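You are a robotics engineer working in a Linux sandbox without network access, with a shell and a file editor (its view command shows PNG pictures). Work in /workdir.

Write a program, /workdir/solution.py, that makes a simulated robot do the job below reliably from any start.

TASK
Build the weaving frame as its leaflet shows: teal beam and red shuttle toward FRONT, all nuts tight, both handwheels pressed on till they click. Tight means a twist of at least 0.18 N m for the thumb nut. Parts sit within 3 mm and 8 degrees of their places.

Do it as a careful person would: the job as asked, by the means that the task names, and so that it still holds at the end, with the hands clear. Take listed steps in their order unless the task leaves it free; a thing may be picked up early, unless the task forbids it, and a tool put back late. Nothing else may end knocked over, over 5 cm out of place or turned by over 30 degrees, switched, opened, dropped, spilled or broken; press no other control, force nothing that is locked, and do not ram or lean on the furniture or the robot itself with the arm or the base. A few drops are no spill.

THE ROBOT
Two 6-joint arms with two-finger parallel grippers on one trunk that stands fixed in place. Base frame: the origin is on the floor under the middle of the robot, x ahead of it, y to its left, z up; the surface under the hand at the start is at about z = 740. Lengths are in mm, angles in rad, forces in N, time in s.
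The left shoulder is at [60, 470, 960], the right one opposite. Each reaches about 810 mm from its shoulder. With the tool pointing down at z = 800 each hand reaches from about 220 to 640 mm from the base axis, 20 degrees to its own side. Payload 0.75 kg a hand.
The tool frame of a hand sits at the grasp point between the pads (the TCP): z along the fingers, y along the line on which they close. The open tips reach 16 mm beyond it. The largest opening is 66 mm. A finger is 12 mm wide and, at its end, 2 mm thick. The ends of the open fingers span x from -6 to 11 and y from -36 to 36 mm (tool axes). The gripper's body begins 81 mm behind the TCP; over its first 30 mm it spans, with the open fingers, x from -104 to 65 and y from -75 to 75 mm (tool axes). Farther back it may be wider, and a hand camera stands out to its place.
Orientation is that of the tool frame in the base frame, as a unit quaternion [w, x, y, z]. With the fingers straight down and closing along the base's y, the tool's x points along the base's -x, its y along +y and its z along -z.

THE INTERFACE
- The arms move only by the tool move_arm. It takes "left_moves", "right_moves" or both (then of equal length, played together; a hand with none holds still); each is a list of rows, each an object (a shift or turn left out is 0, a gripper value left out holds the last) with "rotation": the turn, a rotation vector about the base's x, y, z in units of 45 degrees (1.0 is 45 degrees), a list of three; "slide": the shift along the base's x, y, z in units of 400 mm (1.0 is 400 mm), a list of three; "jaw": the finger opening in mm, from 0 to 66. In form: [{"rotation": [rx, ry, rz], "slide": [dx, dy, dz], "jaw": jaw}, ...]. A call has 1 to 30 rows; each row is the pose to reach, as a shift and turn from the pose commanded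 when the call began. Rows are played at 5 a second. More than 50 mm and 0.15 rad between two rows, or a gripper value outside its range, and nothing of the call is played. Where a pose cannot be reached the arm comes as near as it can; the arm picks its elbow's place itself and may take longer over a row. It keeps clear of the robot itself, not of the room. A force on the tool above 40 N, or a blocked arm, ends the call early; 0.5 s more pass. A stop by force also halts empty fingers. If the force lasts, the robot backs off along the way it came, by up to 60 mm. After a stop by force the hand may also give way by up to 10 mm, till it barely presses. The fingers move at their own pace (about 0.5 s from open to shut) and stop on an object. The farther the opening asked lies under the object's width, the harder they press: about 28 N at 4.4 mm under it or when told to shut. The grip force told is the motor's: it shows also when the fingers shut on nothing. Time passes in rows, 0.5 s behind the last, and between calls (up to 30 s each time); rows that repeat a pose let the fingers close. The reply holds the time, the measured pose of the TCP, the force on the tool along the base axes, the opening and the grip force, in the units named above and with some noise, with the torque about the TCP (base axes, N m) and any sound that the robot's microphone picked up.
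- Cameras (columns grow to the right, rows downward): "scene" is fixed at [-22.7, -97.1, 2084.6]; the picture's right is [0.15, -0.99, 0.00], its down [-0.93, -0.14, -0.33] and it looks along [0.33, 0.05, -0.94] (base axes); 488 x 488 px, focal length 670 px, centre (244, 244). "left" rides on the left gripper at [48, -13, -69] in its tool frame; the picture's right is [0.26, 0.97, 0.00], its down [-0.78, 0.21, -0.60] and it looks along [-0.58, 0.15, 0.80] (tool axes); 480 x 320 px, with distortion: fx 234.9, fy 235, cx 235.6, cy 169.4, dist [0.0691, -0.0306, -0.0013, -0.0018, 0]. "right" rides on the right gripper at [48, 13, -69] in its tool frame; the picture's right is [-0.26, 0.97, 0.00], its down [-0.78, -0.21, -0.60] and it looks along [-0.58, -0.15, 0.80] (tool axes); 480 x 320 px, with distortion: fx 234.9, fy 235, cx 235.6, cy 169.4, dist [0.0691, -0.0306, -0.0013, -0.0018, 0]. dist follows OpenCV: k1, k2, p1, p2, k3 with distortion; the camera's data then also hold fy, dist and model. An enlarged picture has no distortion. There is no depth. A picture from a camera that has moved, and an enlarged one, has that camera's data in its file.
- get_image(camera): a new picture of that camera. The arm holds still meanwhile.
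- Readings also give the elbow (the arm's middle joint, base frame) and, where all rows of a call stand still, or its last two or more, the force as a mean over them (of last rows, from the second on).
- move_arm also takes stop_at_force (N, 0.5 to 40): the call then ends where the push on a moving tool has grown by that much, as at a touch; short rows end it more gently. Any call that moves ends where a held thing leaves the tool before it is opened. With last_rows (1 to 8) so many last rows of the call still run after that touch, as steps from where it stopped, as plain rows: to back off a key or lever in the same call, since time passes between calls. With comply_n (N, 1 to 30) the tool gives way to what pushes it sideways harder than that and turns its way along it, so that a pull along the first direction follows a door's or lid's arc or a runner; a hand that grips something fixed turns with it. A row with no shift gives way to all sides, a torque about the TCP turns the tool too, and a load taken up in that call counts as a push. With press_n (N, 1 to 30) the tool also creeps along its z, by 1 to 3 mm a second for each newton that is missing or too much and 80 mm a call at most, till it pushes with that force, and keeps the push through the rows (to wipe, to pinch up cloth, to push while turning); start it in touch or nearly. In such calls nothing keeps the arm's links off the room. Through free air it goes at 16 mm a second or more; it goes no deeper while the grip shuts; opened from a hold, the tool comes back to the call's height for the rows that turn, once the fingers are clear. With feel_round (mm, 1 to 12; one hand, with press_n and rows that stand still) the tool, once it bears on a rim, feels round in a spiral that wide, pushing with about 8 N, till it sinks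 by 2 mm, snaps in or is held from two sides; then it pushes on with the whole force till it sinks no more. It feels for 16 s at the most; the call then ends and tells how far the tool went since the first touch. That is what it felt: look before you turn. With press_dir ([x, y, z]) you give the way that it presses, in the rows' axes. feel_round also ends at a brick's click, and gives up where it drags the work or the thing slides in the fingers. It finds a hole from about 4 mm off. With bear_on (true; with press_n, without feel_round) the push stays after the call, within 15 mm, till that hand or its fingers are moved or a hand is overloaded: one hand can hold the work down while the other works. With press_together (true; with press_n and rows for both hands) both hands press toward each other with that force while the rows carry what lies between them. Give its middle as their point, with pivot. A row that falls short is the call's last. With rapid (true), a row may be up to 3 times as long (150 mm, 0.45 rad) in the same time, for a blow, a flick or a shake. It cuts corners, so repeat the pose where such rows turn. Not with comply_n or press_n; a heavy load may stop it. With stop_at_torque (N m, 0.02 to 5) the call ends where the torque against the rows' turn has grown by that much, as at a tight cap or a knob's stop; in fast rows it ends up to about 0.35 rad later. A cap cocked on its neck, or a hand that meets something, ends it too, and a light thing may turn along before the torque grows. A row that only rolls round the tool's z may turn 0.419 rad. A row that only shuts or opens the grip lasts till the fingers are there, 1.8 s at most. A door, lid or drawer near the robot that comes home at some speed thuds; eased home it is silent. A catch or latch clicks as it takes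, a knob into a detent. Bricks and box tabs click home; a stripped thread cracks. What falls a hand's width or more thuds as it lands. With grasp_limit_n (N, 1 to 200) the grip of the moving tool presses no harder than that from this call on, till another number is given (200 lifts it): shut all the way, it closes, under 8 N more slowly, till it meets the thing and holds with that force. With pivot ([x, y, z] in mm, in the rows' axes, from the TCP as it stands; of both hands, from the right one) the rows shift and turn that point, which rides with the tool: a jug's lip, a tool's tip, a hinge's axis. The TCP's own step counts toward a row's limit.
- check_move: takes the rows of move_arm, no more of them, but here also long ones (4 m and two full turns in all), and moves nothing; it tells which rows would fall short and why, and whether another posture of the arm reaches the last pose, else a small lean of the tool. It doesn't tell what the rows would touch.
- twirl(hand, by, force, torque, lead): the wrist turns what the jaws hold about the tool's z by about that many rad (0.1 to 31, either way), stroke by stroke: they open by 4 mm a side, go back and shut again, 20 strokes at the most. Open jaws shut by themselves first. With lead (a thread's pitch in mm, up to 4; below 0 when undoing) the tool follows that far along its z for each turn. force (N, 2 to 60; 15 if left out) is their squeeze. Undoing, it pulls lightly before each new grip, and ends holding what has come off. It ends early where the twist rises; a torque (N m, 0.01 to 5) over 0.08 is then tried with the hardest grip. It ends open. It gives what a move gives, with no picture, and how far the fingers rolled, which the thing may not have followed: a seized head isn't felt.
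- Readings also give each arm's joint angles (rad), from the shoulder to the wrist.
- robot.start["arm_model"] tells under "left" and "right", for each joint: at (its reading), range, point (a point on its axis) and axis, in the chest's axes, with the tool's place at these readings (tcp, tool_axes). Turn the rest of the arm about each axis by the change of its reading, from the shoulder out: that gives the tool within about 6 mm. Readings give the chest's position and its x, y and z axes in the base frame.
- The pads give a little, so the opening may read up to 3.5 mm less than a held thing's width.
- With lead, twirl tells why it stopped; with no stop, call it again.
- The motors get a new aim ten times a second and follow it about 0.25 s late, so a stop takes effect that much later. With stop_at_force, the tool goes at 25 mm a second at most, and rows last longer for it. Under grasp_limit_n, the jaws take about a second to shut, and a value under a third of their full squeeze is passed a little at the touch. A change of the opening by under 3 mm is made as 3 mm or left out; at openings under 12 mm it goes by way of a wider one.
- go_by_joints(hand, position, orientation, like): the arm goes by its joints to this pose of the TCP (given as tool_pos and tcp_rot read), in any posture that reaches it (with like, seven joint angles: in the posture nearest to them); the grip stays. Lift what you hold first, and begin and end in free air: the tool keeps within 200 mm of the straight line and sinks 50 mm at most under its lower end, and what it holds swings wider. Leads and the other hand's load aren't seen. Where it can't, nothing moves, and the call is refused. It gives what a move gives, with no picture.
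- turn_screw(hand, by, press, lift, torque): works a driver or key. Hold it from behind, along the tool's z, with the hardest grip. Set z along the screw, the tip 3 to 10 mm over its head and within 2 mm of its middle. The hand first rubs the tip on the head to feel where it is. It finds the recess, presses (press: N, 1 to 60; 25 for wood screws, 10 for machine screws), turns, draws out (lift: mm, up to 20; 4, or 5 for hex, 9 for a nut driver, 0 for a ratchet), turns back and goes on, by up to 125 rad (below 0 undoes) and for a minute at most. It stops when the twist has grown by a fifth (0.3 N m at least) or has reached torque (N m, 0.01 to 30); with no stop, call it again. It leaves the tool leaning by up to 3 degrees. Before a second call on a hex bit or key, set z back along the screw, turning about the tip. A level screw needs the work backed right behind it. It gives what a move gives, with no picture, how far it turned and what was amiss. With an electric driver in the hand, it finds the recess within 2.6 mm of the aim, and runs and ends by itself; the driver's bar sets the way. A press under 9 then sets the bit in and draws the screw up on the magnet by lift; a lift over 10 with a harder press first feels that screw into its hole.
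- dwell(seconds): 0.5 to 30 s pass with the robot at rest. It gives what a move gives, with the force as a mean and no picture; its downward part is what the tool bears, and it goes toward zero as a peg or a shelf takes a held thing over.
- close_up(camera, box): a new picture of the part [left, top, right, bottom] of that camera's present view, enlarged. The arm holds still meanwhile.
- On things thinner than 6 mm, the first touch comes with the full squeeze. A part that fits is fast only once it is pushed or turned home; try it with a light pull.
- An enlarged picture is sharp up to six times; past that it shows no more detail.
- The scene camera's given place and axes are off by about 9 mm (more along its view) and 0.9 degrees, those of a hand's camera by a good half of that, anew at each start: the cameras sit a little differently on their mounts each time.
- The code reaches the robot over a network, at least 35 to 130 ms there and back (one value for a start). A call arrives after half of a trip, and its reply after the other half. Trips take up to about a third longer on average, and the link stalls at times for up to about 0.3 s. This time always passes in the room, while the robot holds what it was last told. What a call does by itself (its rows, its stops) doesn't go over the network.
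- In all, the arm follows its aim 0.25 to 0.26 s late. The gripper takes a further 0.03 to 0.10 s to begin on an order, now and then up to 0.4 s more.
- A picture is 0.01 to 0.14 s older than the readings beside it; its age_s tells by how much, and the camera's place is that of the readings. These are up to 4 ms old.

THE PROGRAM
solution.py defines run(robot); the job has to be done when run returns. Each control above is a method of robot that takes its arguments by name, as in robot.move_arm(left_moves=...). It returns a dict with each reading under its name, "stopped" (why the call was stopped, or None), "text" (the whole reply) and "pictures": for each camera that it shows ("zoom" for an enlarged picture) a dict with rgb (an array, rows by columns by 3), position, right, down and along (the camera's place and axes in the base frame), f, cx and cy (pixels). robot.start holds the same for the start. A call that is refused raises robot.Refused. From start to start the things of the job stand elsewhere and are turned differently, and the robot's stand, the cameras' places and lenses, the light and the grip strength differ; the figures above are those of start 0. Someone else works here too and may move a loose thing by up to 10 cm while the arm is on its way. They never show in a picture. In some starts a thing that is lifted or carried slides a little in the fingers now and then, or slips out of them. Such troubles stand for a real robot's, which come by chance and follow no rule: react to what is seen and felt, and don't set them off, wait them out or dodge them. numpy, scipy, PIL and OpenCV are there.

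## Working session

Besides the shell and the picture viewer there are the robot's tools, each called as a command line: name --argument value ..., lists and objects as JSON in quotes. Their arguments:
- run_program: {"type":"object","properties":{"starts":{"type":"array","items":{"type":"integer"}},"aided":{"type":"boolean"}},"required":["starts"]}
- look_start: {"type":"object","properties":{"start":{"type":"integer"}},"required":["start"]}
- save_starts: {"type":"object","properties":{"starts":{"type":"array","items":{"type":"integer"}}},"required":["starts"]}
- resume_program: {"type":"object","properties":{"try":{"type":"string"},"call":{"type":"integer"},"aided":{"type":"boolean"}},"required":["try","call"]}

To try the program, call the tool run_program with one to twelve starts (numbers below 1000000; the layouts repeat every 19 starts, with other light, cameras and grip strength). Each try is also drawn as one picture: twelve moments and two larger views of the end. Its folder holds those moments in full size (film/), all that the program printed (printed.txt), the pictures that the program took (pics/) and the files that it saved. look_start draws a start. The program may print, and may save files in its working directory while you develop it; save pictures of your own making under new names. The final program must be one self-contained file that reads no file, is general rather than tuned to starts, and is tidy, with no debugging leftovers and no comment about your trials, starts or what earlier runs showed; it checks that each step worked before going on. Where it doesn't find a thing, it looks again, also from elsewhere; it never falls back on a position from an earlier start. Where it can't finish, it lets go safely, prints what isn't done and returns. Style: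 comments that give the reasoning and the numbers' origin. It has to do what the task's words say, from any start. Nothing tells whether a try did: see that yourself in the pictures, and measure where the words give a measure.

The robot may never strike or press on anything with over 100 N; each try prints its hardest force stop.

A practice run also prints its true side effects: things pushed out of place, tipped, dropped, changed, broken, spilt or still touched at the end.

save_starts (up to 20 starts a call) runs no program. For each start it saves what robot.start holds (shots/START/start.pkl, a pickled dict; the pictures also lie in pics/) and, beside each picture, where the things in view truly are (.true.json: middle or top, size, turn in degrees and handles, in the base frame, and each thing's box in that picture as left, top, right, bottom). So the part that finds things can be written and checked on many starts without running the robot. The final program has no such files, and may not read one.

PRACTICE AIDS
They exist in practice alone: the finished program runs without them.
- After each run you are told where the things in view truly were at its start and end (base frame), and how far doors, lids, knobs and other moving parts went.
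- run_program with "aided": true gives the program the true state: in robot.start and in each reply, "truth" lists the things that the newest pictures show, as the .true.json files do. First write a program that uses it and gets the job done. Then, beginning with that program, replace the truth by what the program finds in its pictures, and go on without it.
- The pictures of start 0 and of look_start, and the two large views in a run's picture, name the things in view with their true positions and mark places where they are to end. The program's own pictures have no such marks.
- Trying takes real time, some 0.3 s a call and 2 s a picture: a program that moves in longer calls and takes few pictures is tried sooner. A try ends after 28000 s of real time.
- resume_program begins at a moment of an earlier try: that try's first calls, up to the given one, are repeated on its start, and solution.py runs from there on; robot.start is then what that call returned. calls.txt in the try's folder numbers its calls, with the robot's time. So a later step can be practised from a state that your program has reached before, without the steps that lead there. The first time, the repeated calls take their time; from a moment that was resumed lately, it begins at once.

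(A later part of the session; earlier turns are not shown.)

```bash
cd /workdir; cat src/n_job.py; cat src/b_things.py
```

```text
# ======================================================================================
# The job: the leaflet's steps in their order, and carrying on when one goes wrong.
# ======================================================================================

MAX_FAILURES = 14


class Job(Dragging):
    def __init__(self, robot):
        super().__init__(robot)
        self.failures = 0
        self.settled = False  # whether the frame stands where it is to stand for the next part

    def places_for(self, part, heights, count):
        """Parking places. They stay the same from plan to plan, so that a relay keeps to its way."""
        return parking_places(part.name, heights, self.base.T, np.random.default_rng(self.failures), count)

    @property
    def due(self):
        """The seats of the present step that are not done."""
        waiting = [seat for seat in self.seats if not seat.done]
        return [seat for seat in waiting if seat.step == waiting[0].step]

    def best_move(self, relays):
        """The cheapest move toward a due seat, or None. A part in the hand comes first, and
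        parts near the frame are used up early, since they hem it in."""
        held = [part for part in self.loose if part.holder is not None]
        moves, places = [], {}
        for part in held or self.loose:
            seats = [seat for seat in self.due if seat.name == part.name and seat.part is None]
            seats = [seat for seat in seats if self.at_seat(part, seat)] or seats
            if not seats:
                continue
            if relays and part.name not in places:
                places[part.name] = self.places_for(part, self.heights(), 50)
            move = plan_move(self, part, seats, *places.get(part.name, ()))
            moves += [move] * bool(np.isfinite(move.cost))
        return min(moves, default=None, key=lambda move: move.cost + np.linalg.norm(
            move.part.middle - self.base.middle) / 400)

    def clearing_move(self, part, tracks=()):
        """The cheapest move that parks a part away from the frame's tracks, or None."""
        swept = [(self.base.shape, T) for track in tracks for T in track]
        places, prices = self.places_for(part, self.heights([part], swept), 60)
        if not places:
            return None
        prices += [max(280 - abs(T[1, 3]), 0) / 100 for T in places]
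        move = plan_move(self, part, [], places, prices)
        return move if np.isfinite(move.cost) else None

    def carry_out(self, move):
        arm, part, seat = move.arm, move.part, move.seat
        log('MOVE', part.name, arm.name, move.cost, 'to', seat.T[:2, 3] if seat else move.goal[:3, 3], 'lean', move.grasp[:3, 2])  #DEV
        self.grudges[part, arm, move.number] += 0.5  # should the move fail, another is tried
        if part.holder is None:
            self.take(move)
        if seat is None:
            self.park(move)
        else:
            seat.tried = True
            self.balks.append((arm, seat, self.base.T))
            self.fit_in(move)
            self.balks.pop()
        self.grudges[part, arm, move.number] -= 0.5

    def fit_in(self, move):
        if move.part.name == "wheel":
            return self.push_on(move)
        opening, witness = self.insert(move)
        if move.part.name == "nut":
            return self.start_nut(move.arm, move.seat)
        self.let_go(move.arm, opening)
        self.confirm(witness, move.part, move.seat)

    def serves_at(self, T, blockers):
        """Whether a due seat can be served with the frame there and those parts out of the way."""
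        kept = [part.T for part in self.parts]
        self.put_frame(T)
        for part in blockers:
            part.T = self.spare_pose(part)
        serves = bool(self.best_move(False) or self.best_move(True))
        for part, T in zip(self.parts, kept):
            part.T = T
        return serves

    def spare_pose(self, part):
        """A stand-in for the place where a part will be parked: by the nearer front corner."""
        return shift(*(np.array([-120, np.copysign(320, part.middle[1])]) - part.middle[:2])) @ part.T

    def make_way(self, stuck=(), thorough=False):
        """No part can go straight to its seat: relays one, clears the way or drags the frame."""
        planner, relay = DragPlanner(self, stuck), self.best_move(True)
        # A drag ends some 4 mm and 2 degrees off its plan.
        errors = [np.zeros(6)] if thorough else [np.r_[4, 0, 0, 0, 0, yaw] for yaw in both(2 * DEG)]
        for stand in planner.stands(90 if thorough else 30):
            blockers = [part for k, part in enumerate(planner.movable) if stand.blockers & 2 << k]
            if not stand.legs:
                if relay is not None:
                    break
                continue
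            heights = self.heights(self.frame + self.aboard + blockers)
            grips = [planner.grip_for(leg, heights) for leg in stand.legs]
            if None in grips or not all(self.serves_at(nudge(stand.T, error), blockers) for error in errors):
                continue
            tracks = [planner.track(leg) for leg in stand.legs]
            log('PLAN', [(round(t[-1, 0, 3]), round(t[-1, 1, 3]), round(yaw_of(t[-1]) / DEG)) for t in tracks], [p.name for p in blockers], stand.score)  #DEV
            if not blockers:
                self.settled = len(tracks) == 1
                return self.drag(*grips[0], tracks[0])
            move = next(filter(None, (self.clearing_move(part, tracks) for part in blockers)), None)
            return self.make_way((*stuck, *blockers), thorough) if move is None else self.carry_out(move)
        if relay is not None:
            self.settled = True
            return self.carry_out(relay)
        if not thorough:
            return self.make_way(stuck, True)
        raise Trouble(f"no way to bring the {self.due[0].name} to its place")

    def advance(self):
        for seat in self.due:
            if seat.part is not None:
                return self.tighten(seat)
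        move = self.best_move(False) or self.settled and self.best_move(True)
        self.settled = bool(move) and move.seat is None
        return self.carry_out(move) if move else self.make_way()

    def withdraw(self, arm):
        """Frees a hand that is down among the parts, and takes it up. Returns the place
        where it lost its load, if it did."""
        arm.ease()
        if np.linalg.norm(arm.force) > 8:
            arm.sense()
            arm.ease()
        part, place = arm.load, None
        if part is not None and arm.opening < GRASPS[part.name].widths[part.grasp] - 4.5:
            place = part.middle * (1, 1, 0)
            part.T = part.holder = arm.load = None
        for k in range(3):
            if self.heights().clear(arm.tool[None], arm.outline(), 12.0)[0]:
                break
            if arm.load is None and k == 0:
                arm.grip(arm.opening + 8)
            arm.home_in(backed_off(arm.tool, HOVER), 8, 2)
        return place

    def take_stock(self, place, suspect=None):
        """Looks whether the parts round a place are where they were. Returns the view."""
        view = self.look_at(place, 210)
        for part in self.parts[1:]:
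            doubted = part is suspect or part.seat is None and part.T is not None and (
                np.linalg.norm((part.middle - place)[:2]) < 130)
            if not doubted or part.holder is not None or part.T is None:
                continue
            if view is not None and self.measure([part], [view], doubt_at_rest(part), 6):
                continue
            close = self.look_at(part.middle, 170, 45)
            if close is None or not self.measure([part], [close], doubt_of(3, 3, 6, 6), 30):
                self.unseat(part)
                part.T = None
        return view

    def recover(self, trouble):
        """Gets the hands clear and brings what is known of the bench up to date."""
        place, suspect = trouble.place, trouble.suspect
        for arm in sorted(self.arms, key=lambda arm: arm.load is None):
            lost = self.withdraw(arm)
            place = place if lost is None else lost
        self.find_frame()
        if suspect is not None and suspect.T is not None and suspect is not self.base:
            if suspect.holder is None:
                place = suspect.middle
            else:
                self.find_load(suspect.holder)
        view = None if place is None else self.take_stock(place, suspect)
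        self.find_all(self.parts, [view] * (view is not None), place)
        for part in self.frame[1:]:
            if not self.at_seat(part, part.seat):
                self.unseat(part)
        for part, seat in itertools.product(self.loose, self.due):
            # A wheel counts only once it has been heard to click.
            if (part.name == seat.name != "wheel" and part.holder is None and seat.part is None
                    and self.at_seat(part, seat)):
                self.put_in(part, seat)

    def find_load(self, arm):
        """Looks for a part that has swung far in the fingers, against a plain background."""
        self.rest(arm)
        self.measure_load(arm, [arm.look()], 2.5)

    def inspect(self):
        """A last look at every part in its seat, from nearer by where it does not show."""
        self.find_frame()
        views = [self.look_at(self.base.middle + EZ * 30, 220, heading) for heading in (-50, 50)]
        views = [view for view in views if view is not None]
        for seat in self.seats:
            if not self.sits(seat.part, seat, views):
                self.confirm(None, seat.part, seat)

    def build(self):
        """Returns whether the frame was finished."""
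        trouble = None
        for _ in range(150):
            try:
                if not self.surveyed:
                    self.survey()
                elif trouble is not None:
                    self.recover(trouble)
                trouble = None
                checkpoint(self)  #DEV
                if not self.due:
                    self.inspect()
                    return True
                self.advance()
            except Trouble as error:
                print(f"Trouble: {error}.")
                log('TROUBLE', str(error))  #DEV
                checkpoint(self)  #DEV
                trouble, self.failures = error, self.failures + 1
                if self.failures > MAX_FAILURES:
                    break
        return False

    def stand_down(self):
        """Sets down whatever the hands hold, and takes them away from the work."""
        for arm in sorted(self.arms, key=lambda arm: arm.load is not None):
            for step in (self.withdraw, self.put_down, self.rest):
                try:
                    step(arm)
                except Trouble as error:
                    print(f"Trouble: {error}.")

    def put_down(self, arm):
        if arm.load is not None:
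            move = self.clearing_move(arm.load)
            if move is None:
                raise Trouble(f"there is no place to set the {arm.load.name} down")
            self.park(move)


def run(robot):
    job = Job(robot)
    job = Job(_Counted(robot)); _LOG['bench'] = job  #DEV
    job.unfold()
    finished = job.build()
    job.stand_down()
    undone = [seat.name for seat in job.seats if not seat.done]
    log('END', finished, undone)  #DEV
    print("The weaving frame is built." if finished else f"Not done: {', '.join(undone) or 'the last check'}.")

# The kit's sizes were measured in close pictures. The mat's frame has its origin in the
# middle of the mat's top, with x away from the robot; the base's x points away from FRONT.
TABLE_Z, MAT_HALF, GRID_HALF = -9.0, np.array([169.0, 359.2]), np.array([160, 350])
BOARD, SIDE_HEIGHT, CAP_HEIGHT, NUT_HEIGHT, STUD_TOP = 16.0, 45.0, 12.0, 17.0, 82.0
STUD_X, STUD_Y = 95.0, 70.0
BEAM_X, STICK_X = 66.0, 30.0
SLOTS = [(0.0, 4.5, 17.0), (STICK_X, 3.5, 33.0), (BEAM_X, 6.5, 25.0)]  # x, half width, floor


def base_shape():
    def ring(inset, z):
        return [(a * (115 - inset), b * (86 - inset), z)
                for a, b in ((-1, -1), (1, -1), (1, 1), (-1, 1))]

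    solids = [Solid([ring(0, 0), ring(0, BOARD - 1.2), ring(0.3, BOARD - 0.5), ring(1, BOARD)],
                    "board"), box((-108.8, -95), both(25), (BOARD, BOARD + 0.1), "label")]
    for x, y in itertools.product(both(STUD_X), both(STUD_Y)):
        solids += [lathe(2, [(BOARD, 2.9), (69, 2.9)], "mirror", (x, y, 0), 12),
                   lathe(2, [(69, 3), (STUD_TOP - 1, 3), (STUD_TOP, 2.1)], "steel", (x, y, 0), 12)]
    return Shape(solids)


def side_shape():
    limits = sorted([(x * s + w * t, floor if t < 0 else SIDE_HEIGHT)
                     for x, w, floor in SLOTS for s in {1, 1 - 2 * (x > 0)} for t in (-1, 1)])
    limits = [(-110, SIDE_HEIGHT)] + limits + [(110, 0)]
    solids = [box(both(110), both(10), (0, SLOTS[0][2]), "wood")]
    solids += [box((a, b), both(10), (SLOTS[0][2], top), "wood")
               for (a, top), (b, _) in zip(limits, limits[1:]) if top > SLOTS[0][2]]
    return Shape(solids + [bore(x, SIDE_HEIGHT) for x in both(STUD_X)])


def bore(x, height):
    """A hole shows as a dark disc on both faces."""
    return lathe(2, [(-0.03, 3.6), (height + 0.03, 3.6)], "hole", (x, 0, 0), 12)


def beam_shape(colour):
    return Shape([lathe(1, [(-50, 14.6), (50, 14.6)], colour),
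                  lathe(1, [(-59, 14), (59, 14)], "wood"),
                  lathe(1, [(-93.5, 6), (81, 6)], "wood")])


def slat_shape(half, height, drop, material, *more):
    """The heddle and the sticks rest on their ends; the middle hangs between the sides."""
    return Shape([box(both(half), both(80), (0, height), material),
                  box(both(half), both(59), (-drop, 0), material), *more])


def cradle_solids(x, y):
    return [box((x + a, x + b), (y + c, y + d), (0, 12), "wood") for a, b, c, d in (
        (-26, 26, 9, 15), (-26, 26, -15, -9), (20.6, 26, -9, 9), (-26, -20.6, -9, 9))]


def mat_shape():
    """The mat with the holders that are fixed on it."""
    solids = [box(both(MAT_HALF[0]), both(MAT_HALF[1]), (TABLE_Z, 0), "mat"),
              box((-65, 155), (277, 283), (0, 8), "wood"),
              box((-65, 155), (324, 338), (0, 8), "wood")]
    solids += cradle_solids(-134, -150) + cradle_solids(-134, -220)
    solids += [box((-92, 167), (y - 7, y + 7), (0, 24), "wood") for y in (-177, -315)]
    return Shape(solids)


SHAPES = {
    "base": base_shape(),
    "side": side_shape(),
    "teal beam": beam_shape("teal"),
    "cream beam": beam_shape("cream"),
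    "cap": Shape([box((-13, 43), both(10), (0, CAP_HEIGHT), "walnut"),
                  box((23.5, 34.5), both(9), (-6, 0), "tongue"), bore(0, CAP_HEIGHT)]),
    "nut": Shape([lathe(2, [(4, 12.75), (15.8, 12.75)], "mirror"),
                  lathe(2, [(4.1, 11.8), (NUT_HEIGHT, 11.8)], "brass"),
                  lathe(2, [(0, 8), (4, 8)], "mirror", n=12),
                  lathe(2, [(-0.03, 3.2), (1, 3.2)], "hole", n=12)]),
    "wheel": Shape([lathe(1, [(-8, 18.4), (-6.5, 19.75), (6.5, 19.75), (8, 18.4)], "black", n=32),
                    lathe(1, [(0, 6.5), (8.03, 6.5)], "hole"),
                    lathe(1, [(-8.1, 8), (0, 8)], "brass")]),
    "heddle": slat_shape(4, 76, 6, "wood", box(both(4.02), both(60), (8, 64), "mirror")),
    "shed stick": slat_shape(3, 23.5, 8, "walnut"),
    "shuttle": slat_shape(3, 23.5, 8, "wood", box(both(5.2), both(52.5), (-1, 18), "red")),
    "mat": mat_shape(),
    "table": Shape([box((-205, 420), (-420, 560), (-40, TABLE_Z), "table")]),
}

# The fingers, measured in the hands' own pictures: x along the tip, y outward from the
# gripping face, z along the tool. Their faces toe in by 0.1 rad, so they hold by the tips.
FINGER_TIP = 16.0
FINGER = [[(-1.56, 0, FINGER_TIP), (8.41, 0, FINGER_TIP), (8.41, 1.88, FINGER_TIP),
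           (-1.56, 1.88, FINGER_TIP)],
          [(-17.85, 4.55, -30), (17.57, 4.55, -30), (17.57, 22.3, -30), (-17.85, 22.3, -30)]]
KNUCKLE = [FINGER[1], [(-25, 6, -45), (29.5, 6, -45), (29.5, 29, -45), (-25, 29, -45)],
           [(-25, 6, -56), (29.5, 6, -56), (29.5, 29, -56), (-25, 29, -56)]]


def fingers_shape(opening):
    return Shape([Solid((np.array(rings) + (0, opening / 2, 0)) * (1, side, 1), "finger")
                  for rings in (FINGER, KNUCKLE) for side in (-1, 1)])
```

```bash
cd /workdir; cat src/d_edges.py; cat src/b_solids.py
```

```text
# ======================================================================================
# Measuring in pictures: the edges that the shapes predict are looked for across
# themselves, and poses are shifted until both agree. Poses are in the mat's frame.
# ======================================================================================

UNKNOWN = -1
LOG_FLOOR = 12.0  # keeps the grain of dark pixels out of their logarithm


def chroma(rgb):
    """Two colour coordinates that shading leaves nearly unchanged."""
    v = np.log(rgb + LOG_FLOOR)
    return v @ np.array([[1, -1.5], [0, 3], [-1, -1.5]], v.dtype)


CHROMAS = chroma(PALETTE)
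# How far a material's chroma may stray; the last entry is for an unknown background.
TONE_SPREAD = np.array([{"hole": 0.5, "mirror": 0.5, "brass": 0.25, "red": 0.35, "teal": 0.3,
                         "label": 0.25}.get(m, 0.16) for m in MATERIALS] + [9.0])
BRIGHTNESS = np.log(PALETTE.mean(1) + LOG_FLOOR)
TELLTALES = [MATERIALS.index(m) for m in ("hole", "label", "tongue")]


def bluish(rgb):
    """The mat is the only blue thing about."""
    v = cv2.GaussianBlur(rgb, (0, 0), 0.8) + 4
    return (v[..., 2] > 1.12 * v[..., 0]) & (v[..., 2] > 1.04 * v[..., 1]) & (v[..., 2] > 30)


class View:
    """An undistorted picture, the camera's pose, and what rode with the robot then."""

    def __init__(self, picture, T, tint=None):
        raw = picture["rgb"].astype(np.float32)
        self.f, self.T = picture["f"], T
        self.centre = np.array([picture["cx"], picture["cy"]]) - 0.5
        self.size = np.array(raw.shape[1::-1])
        self.blue = bluish(raw)
        self.tint = np.ones(3) if tint is None else tint
        if self.blue.mean() > 0.04:
            gain = PALETTE[0] / np.median(raw[self.blue], 0)
            self.tint = gain / gain.mean()
        self.rgb = raw * self.tint.astype(np.float32)
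        self.riders = []  # the hands and their loads at that moment, as (thing, pose)

    def project(self, points):
        c = (points - self.T[:3, 3]) @ self.T[:3, :3]
        return c[..., :2] / np.maximum(c[..., 2:], 1.0) * self.f + self.centre

    def depth(self, points):
        return (points - self.T[:3, 3]) @ self.T[:3, 2]

    def rays(self, pixels):
        """Rays whose length counts depth along the camera's axis."""
        return np.c_[(pixels - self.centre) / self.f, np.ones(len(pixels))] @ self.T[:3, :3].T

    def holds(self, pixels, margin):
        return ((pixels >= margin) & (pixels <= self.size - 1 - margin)).all(-1)

    def colours(self, pixels, image=None):
        grid = pixels.reshape(len(pixels), -1, 2).astype(np.float32)
        image = self.rgb if image is None else image
        values = cv2.remap(image, grid, None, cv2.INTER_LINEAR, None, cv2.BORDER_REPLICATE)
        return values.reshape(pixels.shape[:-1] + image.shape[2:])

    def stage(self, things):
        """All that this picture may show, as (thing, pose) pairs."""
        taken = [thing for thing, _ in self.riders]
        return self.riders + [(t, t.T) for t in things if t.holder is None and t not in taken]


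def cast(stage, origin, rays):
    """What each ray meets first: depth, place in the stage, material and surface normal."""
    depth = np.full(len(rays), 1e5)
    which, material = np.full((2, len(rays)), UNKNOWN)
    normal = np.zeros((len(rays), 3))
    ways = unit(rays)

    def meets(towards, radius, subset):
        far = np.linalg.norm(towards)
        return far <= radius or ways[subset] @ towards > np.sqrt(far ** 2 - radius ** 2)

    everyone = np.arange(len(rays))
    for k, (thing, T) in enumerate(stage):
        shape = thing.shape
        near = everyone[meets(carry(T, shape.middle) - origin, shape.radius, everyone)].ravel()
        if not len(near):
            continue
        start = (origin - T[:3, 3]) @ T[:3, :3]
        for solid, centre, radius in zip(shape.solids, carry(T, shape.centres), shape.radii):
            chosen = near[meets(centre - origin, radius, near)].ravel()
            if not len(chosen):
                continue
            slope = rays[chosen] @ (T[:3, :3] @ solid.normals.T)
            slope[slope == 0] = 1e-12
            cross = (solid.offsets - solid.normals @ start) / slope
            entries = np.where(slope < 0, cross, -1e9)
            entry = entries.max(1)
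            leave = np.where(slope > 0, cross, 1e9).min(1)
            hit = (entry > 1) & (entry < leave) & (entry < depth[chosen])
            rows = chosen[hit]
            depth[rows], which[rows], material[rows] = entry[hit], k, solid.material
            normal[rows] = solid.normals[entries[hit].argmax(1)] @ T[:3, :3].T
    return depth, which, material, normal


def outline(view, shape, T, spacing):
    """Points on the creases and silhouettes that face the camera, with the direction
    across each in the picture, and the edge that each lies on."""
    sight = (view.T[:3, 3] - T[:3, 3]) @ T[:3, :3] - shape.ends.mean(1)
    facing = (np.einsum("eki,ei->ek", shape.sides, sight) > 0).sum(1)
    edges = np.flatnonzero((facing == 1) | ((facing == 2) & ~shape.round))
    ends = carry(T, shape.ends[edges])
    ahead = view.depth(ends).min(1) > 5
    edges, ends = edges[ahead], ends[ahead]
    along = np.diff(view.project(ends), axis=1)[:, 0]
    # Marks are spread evenly over all edges in a row, so that short facets get their share.
    bounds = np.r_[0, np.cumsum(np.minimum(np.linalg.norm(along, axis=1), 600))]
    marks = np.arange(spacing / 2, bounds[-1], spacing)
    k = np.searchsorted(bounds, marks) - 1
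    share = ((marks - bounds[k]) / (bounds[k + 1] - bounds[k]))[:, None]
    points = ends[k, 0] * (1 - share) + ends[k, 1] * share
    return points, unit(along[k])[:, ::-1] * (1, -1), edges[k]


class Marks:
    """Points on lines of known shape, each with the places across its line where the
    picture shows such a line (found, in px) and how much they look like it (likeness)."""

    STEP = 0.5  # px between the samples of a profile

    def _peaks(self, signal, span):
        """Keeps the signal's maxima that lie within the span, to a fraction of a step."""
        places = (np.arange(signal.shape[1]) - signal.shape[1] // 2) * self.STEP
        before, after = np.roll(signal, 1, 1), np.roll(signal, -1, 1)
        peak = (signal >= before) & (signal > after) & (np.abs(places) < span[:, None])
        peak[:, [0, -1]] = False
        bend = np.minimum(before - 2 * signal + after, -1e-6)
        self.found = places + np.clip((before - after) / bend / 2, -0.5, 0.5) * self.STEP
        self.likeness = self.likeness * peak

    def pull(self):
        """Pixels that each point moves across its edge per mm of shift in the room."""
        view = self.view
        lean = ((view.project(self.points) - view.centre) * self.across).sum(1) / view.f
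        return (np.c_[self.across, -lean] * self.scale[:, None]) @ view.T[:3, :3].T

    def jacobian(self, pivot):
        pull = self.pull()
        return np.c_[pull, np.cross(self.points - pivot, pull)]

    def nearest(self, predicted, blur):
        """For each point the best edge near its predicted offset: offset and weight."""
        weight = self.likeness / (1 + ((self.found - predicted[:, None]) / blur) ** 2) ** 2
        best = weight.argmax(1)[:, None]
        return (np.take_along_axis(v, best, 1)[:, 0] for v in (self.found, weight))


class Edges(Marks):
    """The visible edge points of one thing in one view, and how well each place across
    them looks like the expected edge."""

    def __init__(self, view, stage, thing, reach, spacing=4.0):
        own = [t for t, _ in stage].index(thing)
        self.view, self.T = view, stage[own][1]
        points, across, edge = outline(view, thing.shape, self.T, spacing)
        pixels = view.project(points)
        inside = view.holds(pixels, 4)
        points, across, pixels, edge = (v[inside] for v in (points, across, pixels, edge))
        depth, n = view.depth(points), len(points)
        # One ray tells whether the edge is hidden, and one to either side what it divides.
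        rays = view.rays(np.r_[pixels - 1.5 * across, pixels + 1.5 * across, pixels])
        met, which, material, normal = cast(stage, view.T[:3, 3], rays)
        spots, normal = (rays * met[:, None]).reshape(3, n, 3), normal.reshape(3, n, 3)[:2]
        hidden = met[2 * n:] < depth - 0.6
        met, which, material = (v.reshape(3, n)[:2] for v in (met, which, material))
        crowded = ((which != own) & (met < depth - 3 - 8 * depth / view.f)).any(0)
        bent = (normal[0] * normal[1]).sum(1) < 0.7
        stepped = np.abs(((spots[1] - spots[0]) * normal).sum(2)).min(0) > 1.5
        keep = (~hidden & ~crowded & (which == own).any(0)
                & ((material[0] != material[1]) | bent | stepped))
        self.points, self.across, self.edge = points[keep], across[keep], edge[keep]
        self.material, self.up = material[:, keep], normal[:, keep, 2]
        self.count = len(self.points)
        if self.count:
            self.scale = view.f / depth[keep]  # px per mm
            self._profile(pixels[keep], reach)

    def _profile(self, pixels, reach):
        """reach: how far to look, in mm."""
        span = np.clip(reach * self.scale, 2.5, 24)
        half = int(span.max() / self.STEP) + 1
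        line = np.arange(-half - 5, half + 6) * self.STEP
        middle = pixels[:, None] + self.across[:, None] * line[None, :, None]
        along = (self.across[:, ::-1] * (1, -1))[:, None]
        rgb = sum(self.view.colours(middle + along * s) for s in (-1, 0, 1)) / 3
        slope = np.linalg.norm(rgb[:, 7:-3] - rgb[:, 3:-7], axis=2)
        level = (rgb[:, 7:-3] + rgb[:, 3:-7]).mean(2) / 2
        strength = slope / (level + 30)
        tone = chroma(rgb)
        change = np.linalg.norm(np.diff(CHROMAS[self.material], axis=0)[0], axis=1)
        misfit = 0
        for material, found in zip(self.material, (tone[:, :-10], tone[:, 10:])):
            # Sheen and deep shade make a colour paler.
            pure = CHROMAS[material][:, None]
            share = np.clip((found * pure).sum(2) / (pure ** 2).sum(2), 0.6, 1.1)
            off = np.linalg.norm(found - share[..., None] * pure, axis=2)
            misfit = misfit + (off / (TONE_SPREAD[material] + 0.12 * change)[:, None]) ** 2
        # Light falls from above, so an upward face is brighter than an upright one.
        bright = BRIGHTNESS[self.material] + 0.5 * np.clip(self.up, 0, 1)
        rise = np.where((self.material == UNKNOWN).any(0), 0, bright[1] - bright[0])
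        found_rise = np.log((rgb[:, 9:-1].mean(2) + LOG_FLOOR) / (rgb[:, 1:-9].mean(2) + LOG_FLOOR))
        wrong_way = np.maximum(-found_rise * np.sign(rise)[:, None], 0)
        misfit = misfit + (wrong_way * np.abs(rise)[:, None] / 0.06) ** 2
        self.likeness = strength ** 2 / (strength ** 2 + 0.15 ** 2) / (1 + misfit / 4) ** 2
        self._peaks(slope, span)
        # Edges between like surfaces often fail to show, and count less.
        self.expect = np.clip(change / 0.6 + np.abs(rise), 0.15, 1.0)
        self.expect[(self.material == MATERIALS.index("mirror")).any(0)] *= 0.6


def settle(rows, prior_step, prior_doubt, reach, step=None):
    """The step that brings marks onto what the pictures show, and its covariance.
    rows: (marks, jacobian) pairs. Far edges are let go as the estimate firms up."""
    prior = np.linalg.inv(prior_doubt)
    step = np.zeros(len(prior)) if step is None else step
    for share in (0.5, 0.35, 0.25, 0.15, 0.1):
        information, push = prior.copy(), prior @ prior_step
        for marks, slopes in rows:
            blur = np.maximum(share * reach * marks.scale, 0.6)
            found, weight = marks.nearest(slopes @ step, blur[:, None])
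            # Neighbouring points share their errors, so each counts as 0.7 px and 0.3 mm.
            weight = weight * marks.expect / (0.7 ** 2 + (0.3 * marks.scale) ** 2)
            information += (slopes.T * weight) @ slopes
            push += slopes.T @ (weight * found)
        step = np.linalg.solve(information, push)
    return step, np.linalg.inv(information)


def agreement(rows, step):
    """About the share of the expected edges that the pictures show; less where only few
    are expected. Holes, the label and a cap's tongue tell which way round a part lies, and
    count extra."""
    seen, expected = np.zeros((2, 1 + len(TELLTALES)))
    for marks, slopes in rows:
        _, weight = marks.nearest(slopes @ step, np.maximum(0.6 * marks.scale, 1.3)[:, None])
        counts = marks.expect * np.array([np.ones(marks.count)] + [
            (marks.material == material).any(0) for material in TELLTALES])
        seen += counts @ np.minimum(weight / 0.4, 1)
        expected += counts.sum(1)
    extra = (seen[1:] - expected[1:] / 2) / (expected[1:] + 3)
    return seen[0] / (expected[0] + 5) + 0.25 * extra.sum()


def sweep(rows, steps, blur):
    """Tries all these steps and returns the one that lays most marks on likely edges."""
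    score = np.zeros(len(steps))
    for marks, slopes in rows:
        some = np.arange(0, marks.count, 1 + marks.count // 150)
        width = max(blur * np.median(marks.scale) / marks.STEP, 1.5)
        spread = cv2.dilate(marks.likeness[some].astype(np.float32), np.ones((1, int(width) | 1)))
        spread = np.pad(cv2.GaussianBlur(spread, (4 * int(width) + 1, 1), width / 2), ((0, 0), (1, 1)))
        places = np.rint(slopes[some] @ steps.T / marks.STEP).astype(int) + spread.shape[1] // 2
        hits = np.take_along_axis(spread, np.clip(places, 0, spread.shape[1] - 1), 1)
        score += marks.expect[some] @ hits * marks.count / len(some)
    return steps[score.argmax()]


def fit(group, views, things, spread, reaches, poses=None, search=None, start=None):
    """Shifts and turns a group of things, as one, onto their edges in the views.

    start, spread: the first thing's pose beforehand and its covariance. poses: where to begin.
    search: steps to try out first. Returns the new poses, their covariance and the agreement."""
    poses = [thing.world for thing in group] if poses is None else poses
    start = poses[0] if start is None else start
    others = [[(t, T) for t, T in view.stage(things) if t not in group] for view in views]
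    for round_, reach in enumerate(reaches):
        rows = []
        for view, rest in zip(views, others):
            stage = rest + list(zip(group, poses))
            for thing in group:
                edges = Edges(view, stage, thing, reach, 3.0 if reach < 3 else 5.0)
                if edges.count:
                    rows.append((edges, edges.jacobian(poses[0][:3, 3])))
        step = None
        if search is not None and round_ == 0:
            step, reach = sweep(rows, search, 1.5), 3.0
        step, doubt = settle(rows, gap(poses[0], start), spread, reach, step)
        motion = nudge(poses[0], step) @ inverse(poses[0])
        poses = [motion @ T for T in poses]
    return poses, doubt, agreement(rows, step)

# ======================================================================================
# Shapes. Every thing is a set of convex solids, which serve to predict the edges in a
# picture, to tell what hides what, and to keep the hands clear.
# ======================================================================================

# Colours of upward faces, read from pictures whose colour cast was taken out on the mat.
COLOURS = {
    "mat": (92, 117, 148), "wood": (212, 180, 130), "board": (204, 161, 111),
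    "walnut": (152, 112, 84), "brass": (175, 139, 62), "teal": (73, 158, 161),
    "cream": (235, 235, 218), "red": (147, 55, 57), "black": (66, 65, 63),
    "hole": (44, 34, 27), "steel": (200, 200, 200), "label": (98, 158, 158),
    "mirror": (125, 110, 90), "table": (204, 176, 130), "finger": (50, 48, 45),
    "tongue": (152, 112, 84),
}
MATERIALS = list(COLOURS)
PALETTE = np.array(list(COLOURS.values()), float)


class Solid:
    """A convex solid lofted through rings that have the same number of corners."""

    def __init__(self, rings, material):
        rings = np.array(rings, float)
        count, n = rings.shape[:2]
        self.material = MATERIALS.index(material)
        self.corners = rings.reshape(-1, 3)
        faces = [list(range(n)), [(count - 1) * n + i for i in range(n)]]
        for r, i in itertools.product(range(count - 1), range(n)):
            j = (i + 1) % n
            faces.append([r * n + i, r * n + j, (r + 1) * n + j, (r + 1) * n + i])
        middle = self.corners.mean(0)
        normals, shared = [], {}
        for k, face in enumerate(faces):
            p = self.corners[face] - self.corners[face].mean(0)
            normal = unit(np.cross(p, np.roll(p, -1, 0)).sum(0))
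            normals.append(normal * np.sign(normal @ (self.corners[face].mean(0) - middle)))
            for a, b in zip(face, face[1:] + face[:1]):
                shared.setdefault((min(a, b), max(a, b)), []).append(k)
        self.normals = np.array(normals)
        self.offsets = (self.corners @ self.normals.T).max(0)
        self.ends = self.corners[np.array(list(shared))]
        self.sides = self.normals[np.array(list(shared.values()))]


def box(x, y, z, material):
    """A box between the limits given for each axis."""
    ring = [(x[0], y[0]), (x[1], y[0]), (x[1], y[1]), (x[0], y[1])]
    return Solid([[(a, b, c) for a, b in ring] for c in z], material)


def lathe(axis, profile, material, at=(0, 0, 0), n=24):
    """A round solid along a local axis; the profile lists (place on the axis, radius)."""
    angles = (np.arange(n) + 0.5) * 2 * np.pi / n
    # The corners stand out as far as the facets fall short of the circle.
    circle = np.stack([np.cos(angles), np.sin(angles)], 1) * 2 / (1 + np.cos(np.pi / n))
    rings = [np.roll(np.c_[np.full(n, s), circle * r], axis, 1) + at for s, r in profile]
    return Solid(rings, material)


def both(half):
    return (-half, half)


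class Shape:
    def __init__(self, solids):
        self.solids = solids
        self.ends = np.concatenate([s.ends for s in solids])
        self.sides = np.concatenate([s.sides for s in solids])
        self.owner = np.concatenate([np.full(len(s.ends), k) for k, s in enumerate(solids)])
        # Facets that meet at under 35 degrees stand for a round surface: no crease shows.
        self.round = (self.sides[:, 0] * self.sides[:, 1]).sum(1) > np.cos(35 * DEG)
        self.corners = np.concatenate([s.corners for s in solids])
        self.low, self.high = self.corners.min(0), self.corners.max(0)
        self.middle = (self.low + self.high) / 2
        self.radius = np.linalg.norm(self.corners - self.middle, axis=1).max()
        self.centres = np.array([s.corners.mean(0) for s in solids])
        self.radii = np.array([np.linalg.norm(s.corners - c, axis=1).max()
                               for s, c in zip(solids, self.centres)])


class Thing:
    """A shape with a pose: in the room, or in the tool frame of the arm that holds it."""

    def __init__(self, name, shape, T=None, holder=None):
        self.name, self.shape, self.T, self.holder = name, shape, T, holder
        self.seat = None  # its place in the frame, once it is there
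        self.grasp = None  # the number of the grasp by which it was last taken

    @property
    def world(self):
        return self.T if self.holder is None else self.holder.tool @ self.T

    @property
    def middle(self):
        return carry(self.world, self.shape.middle)
```

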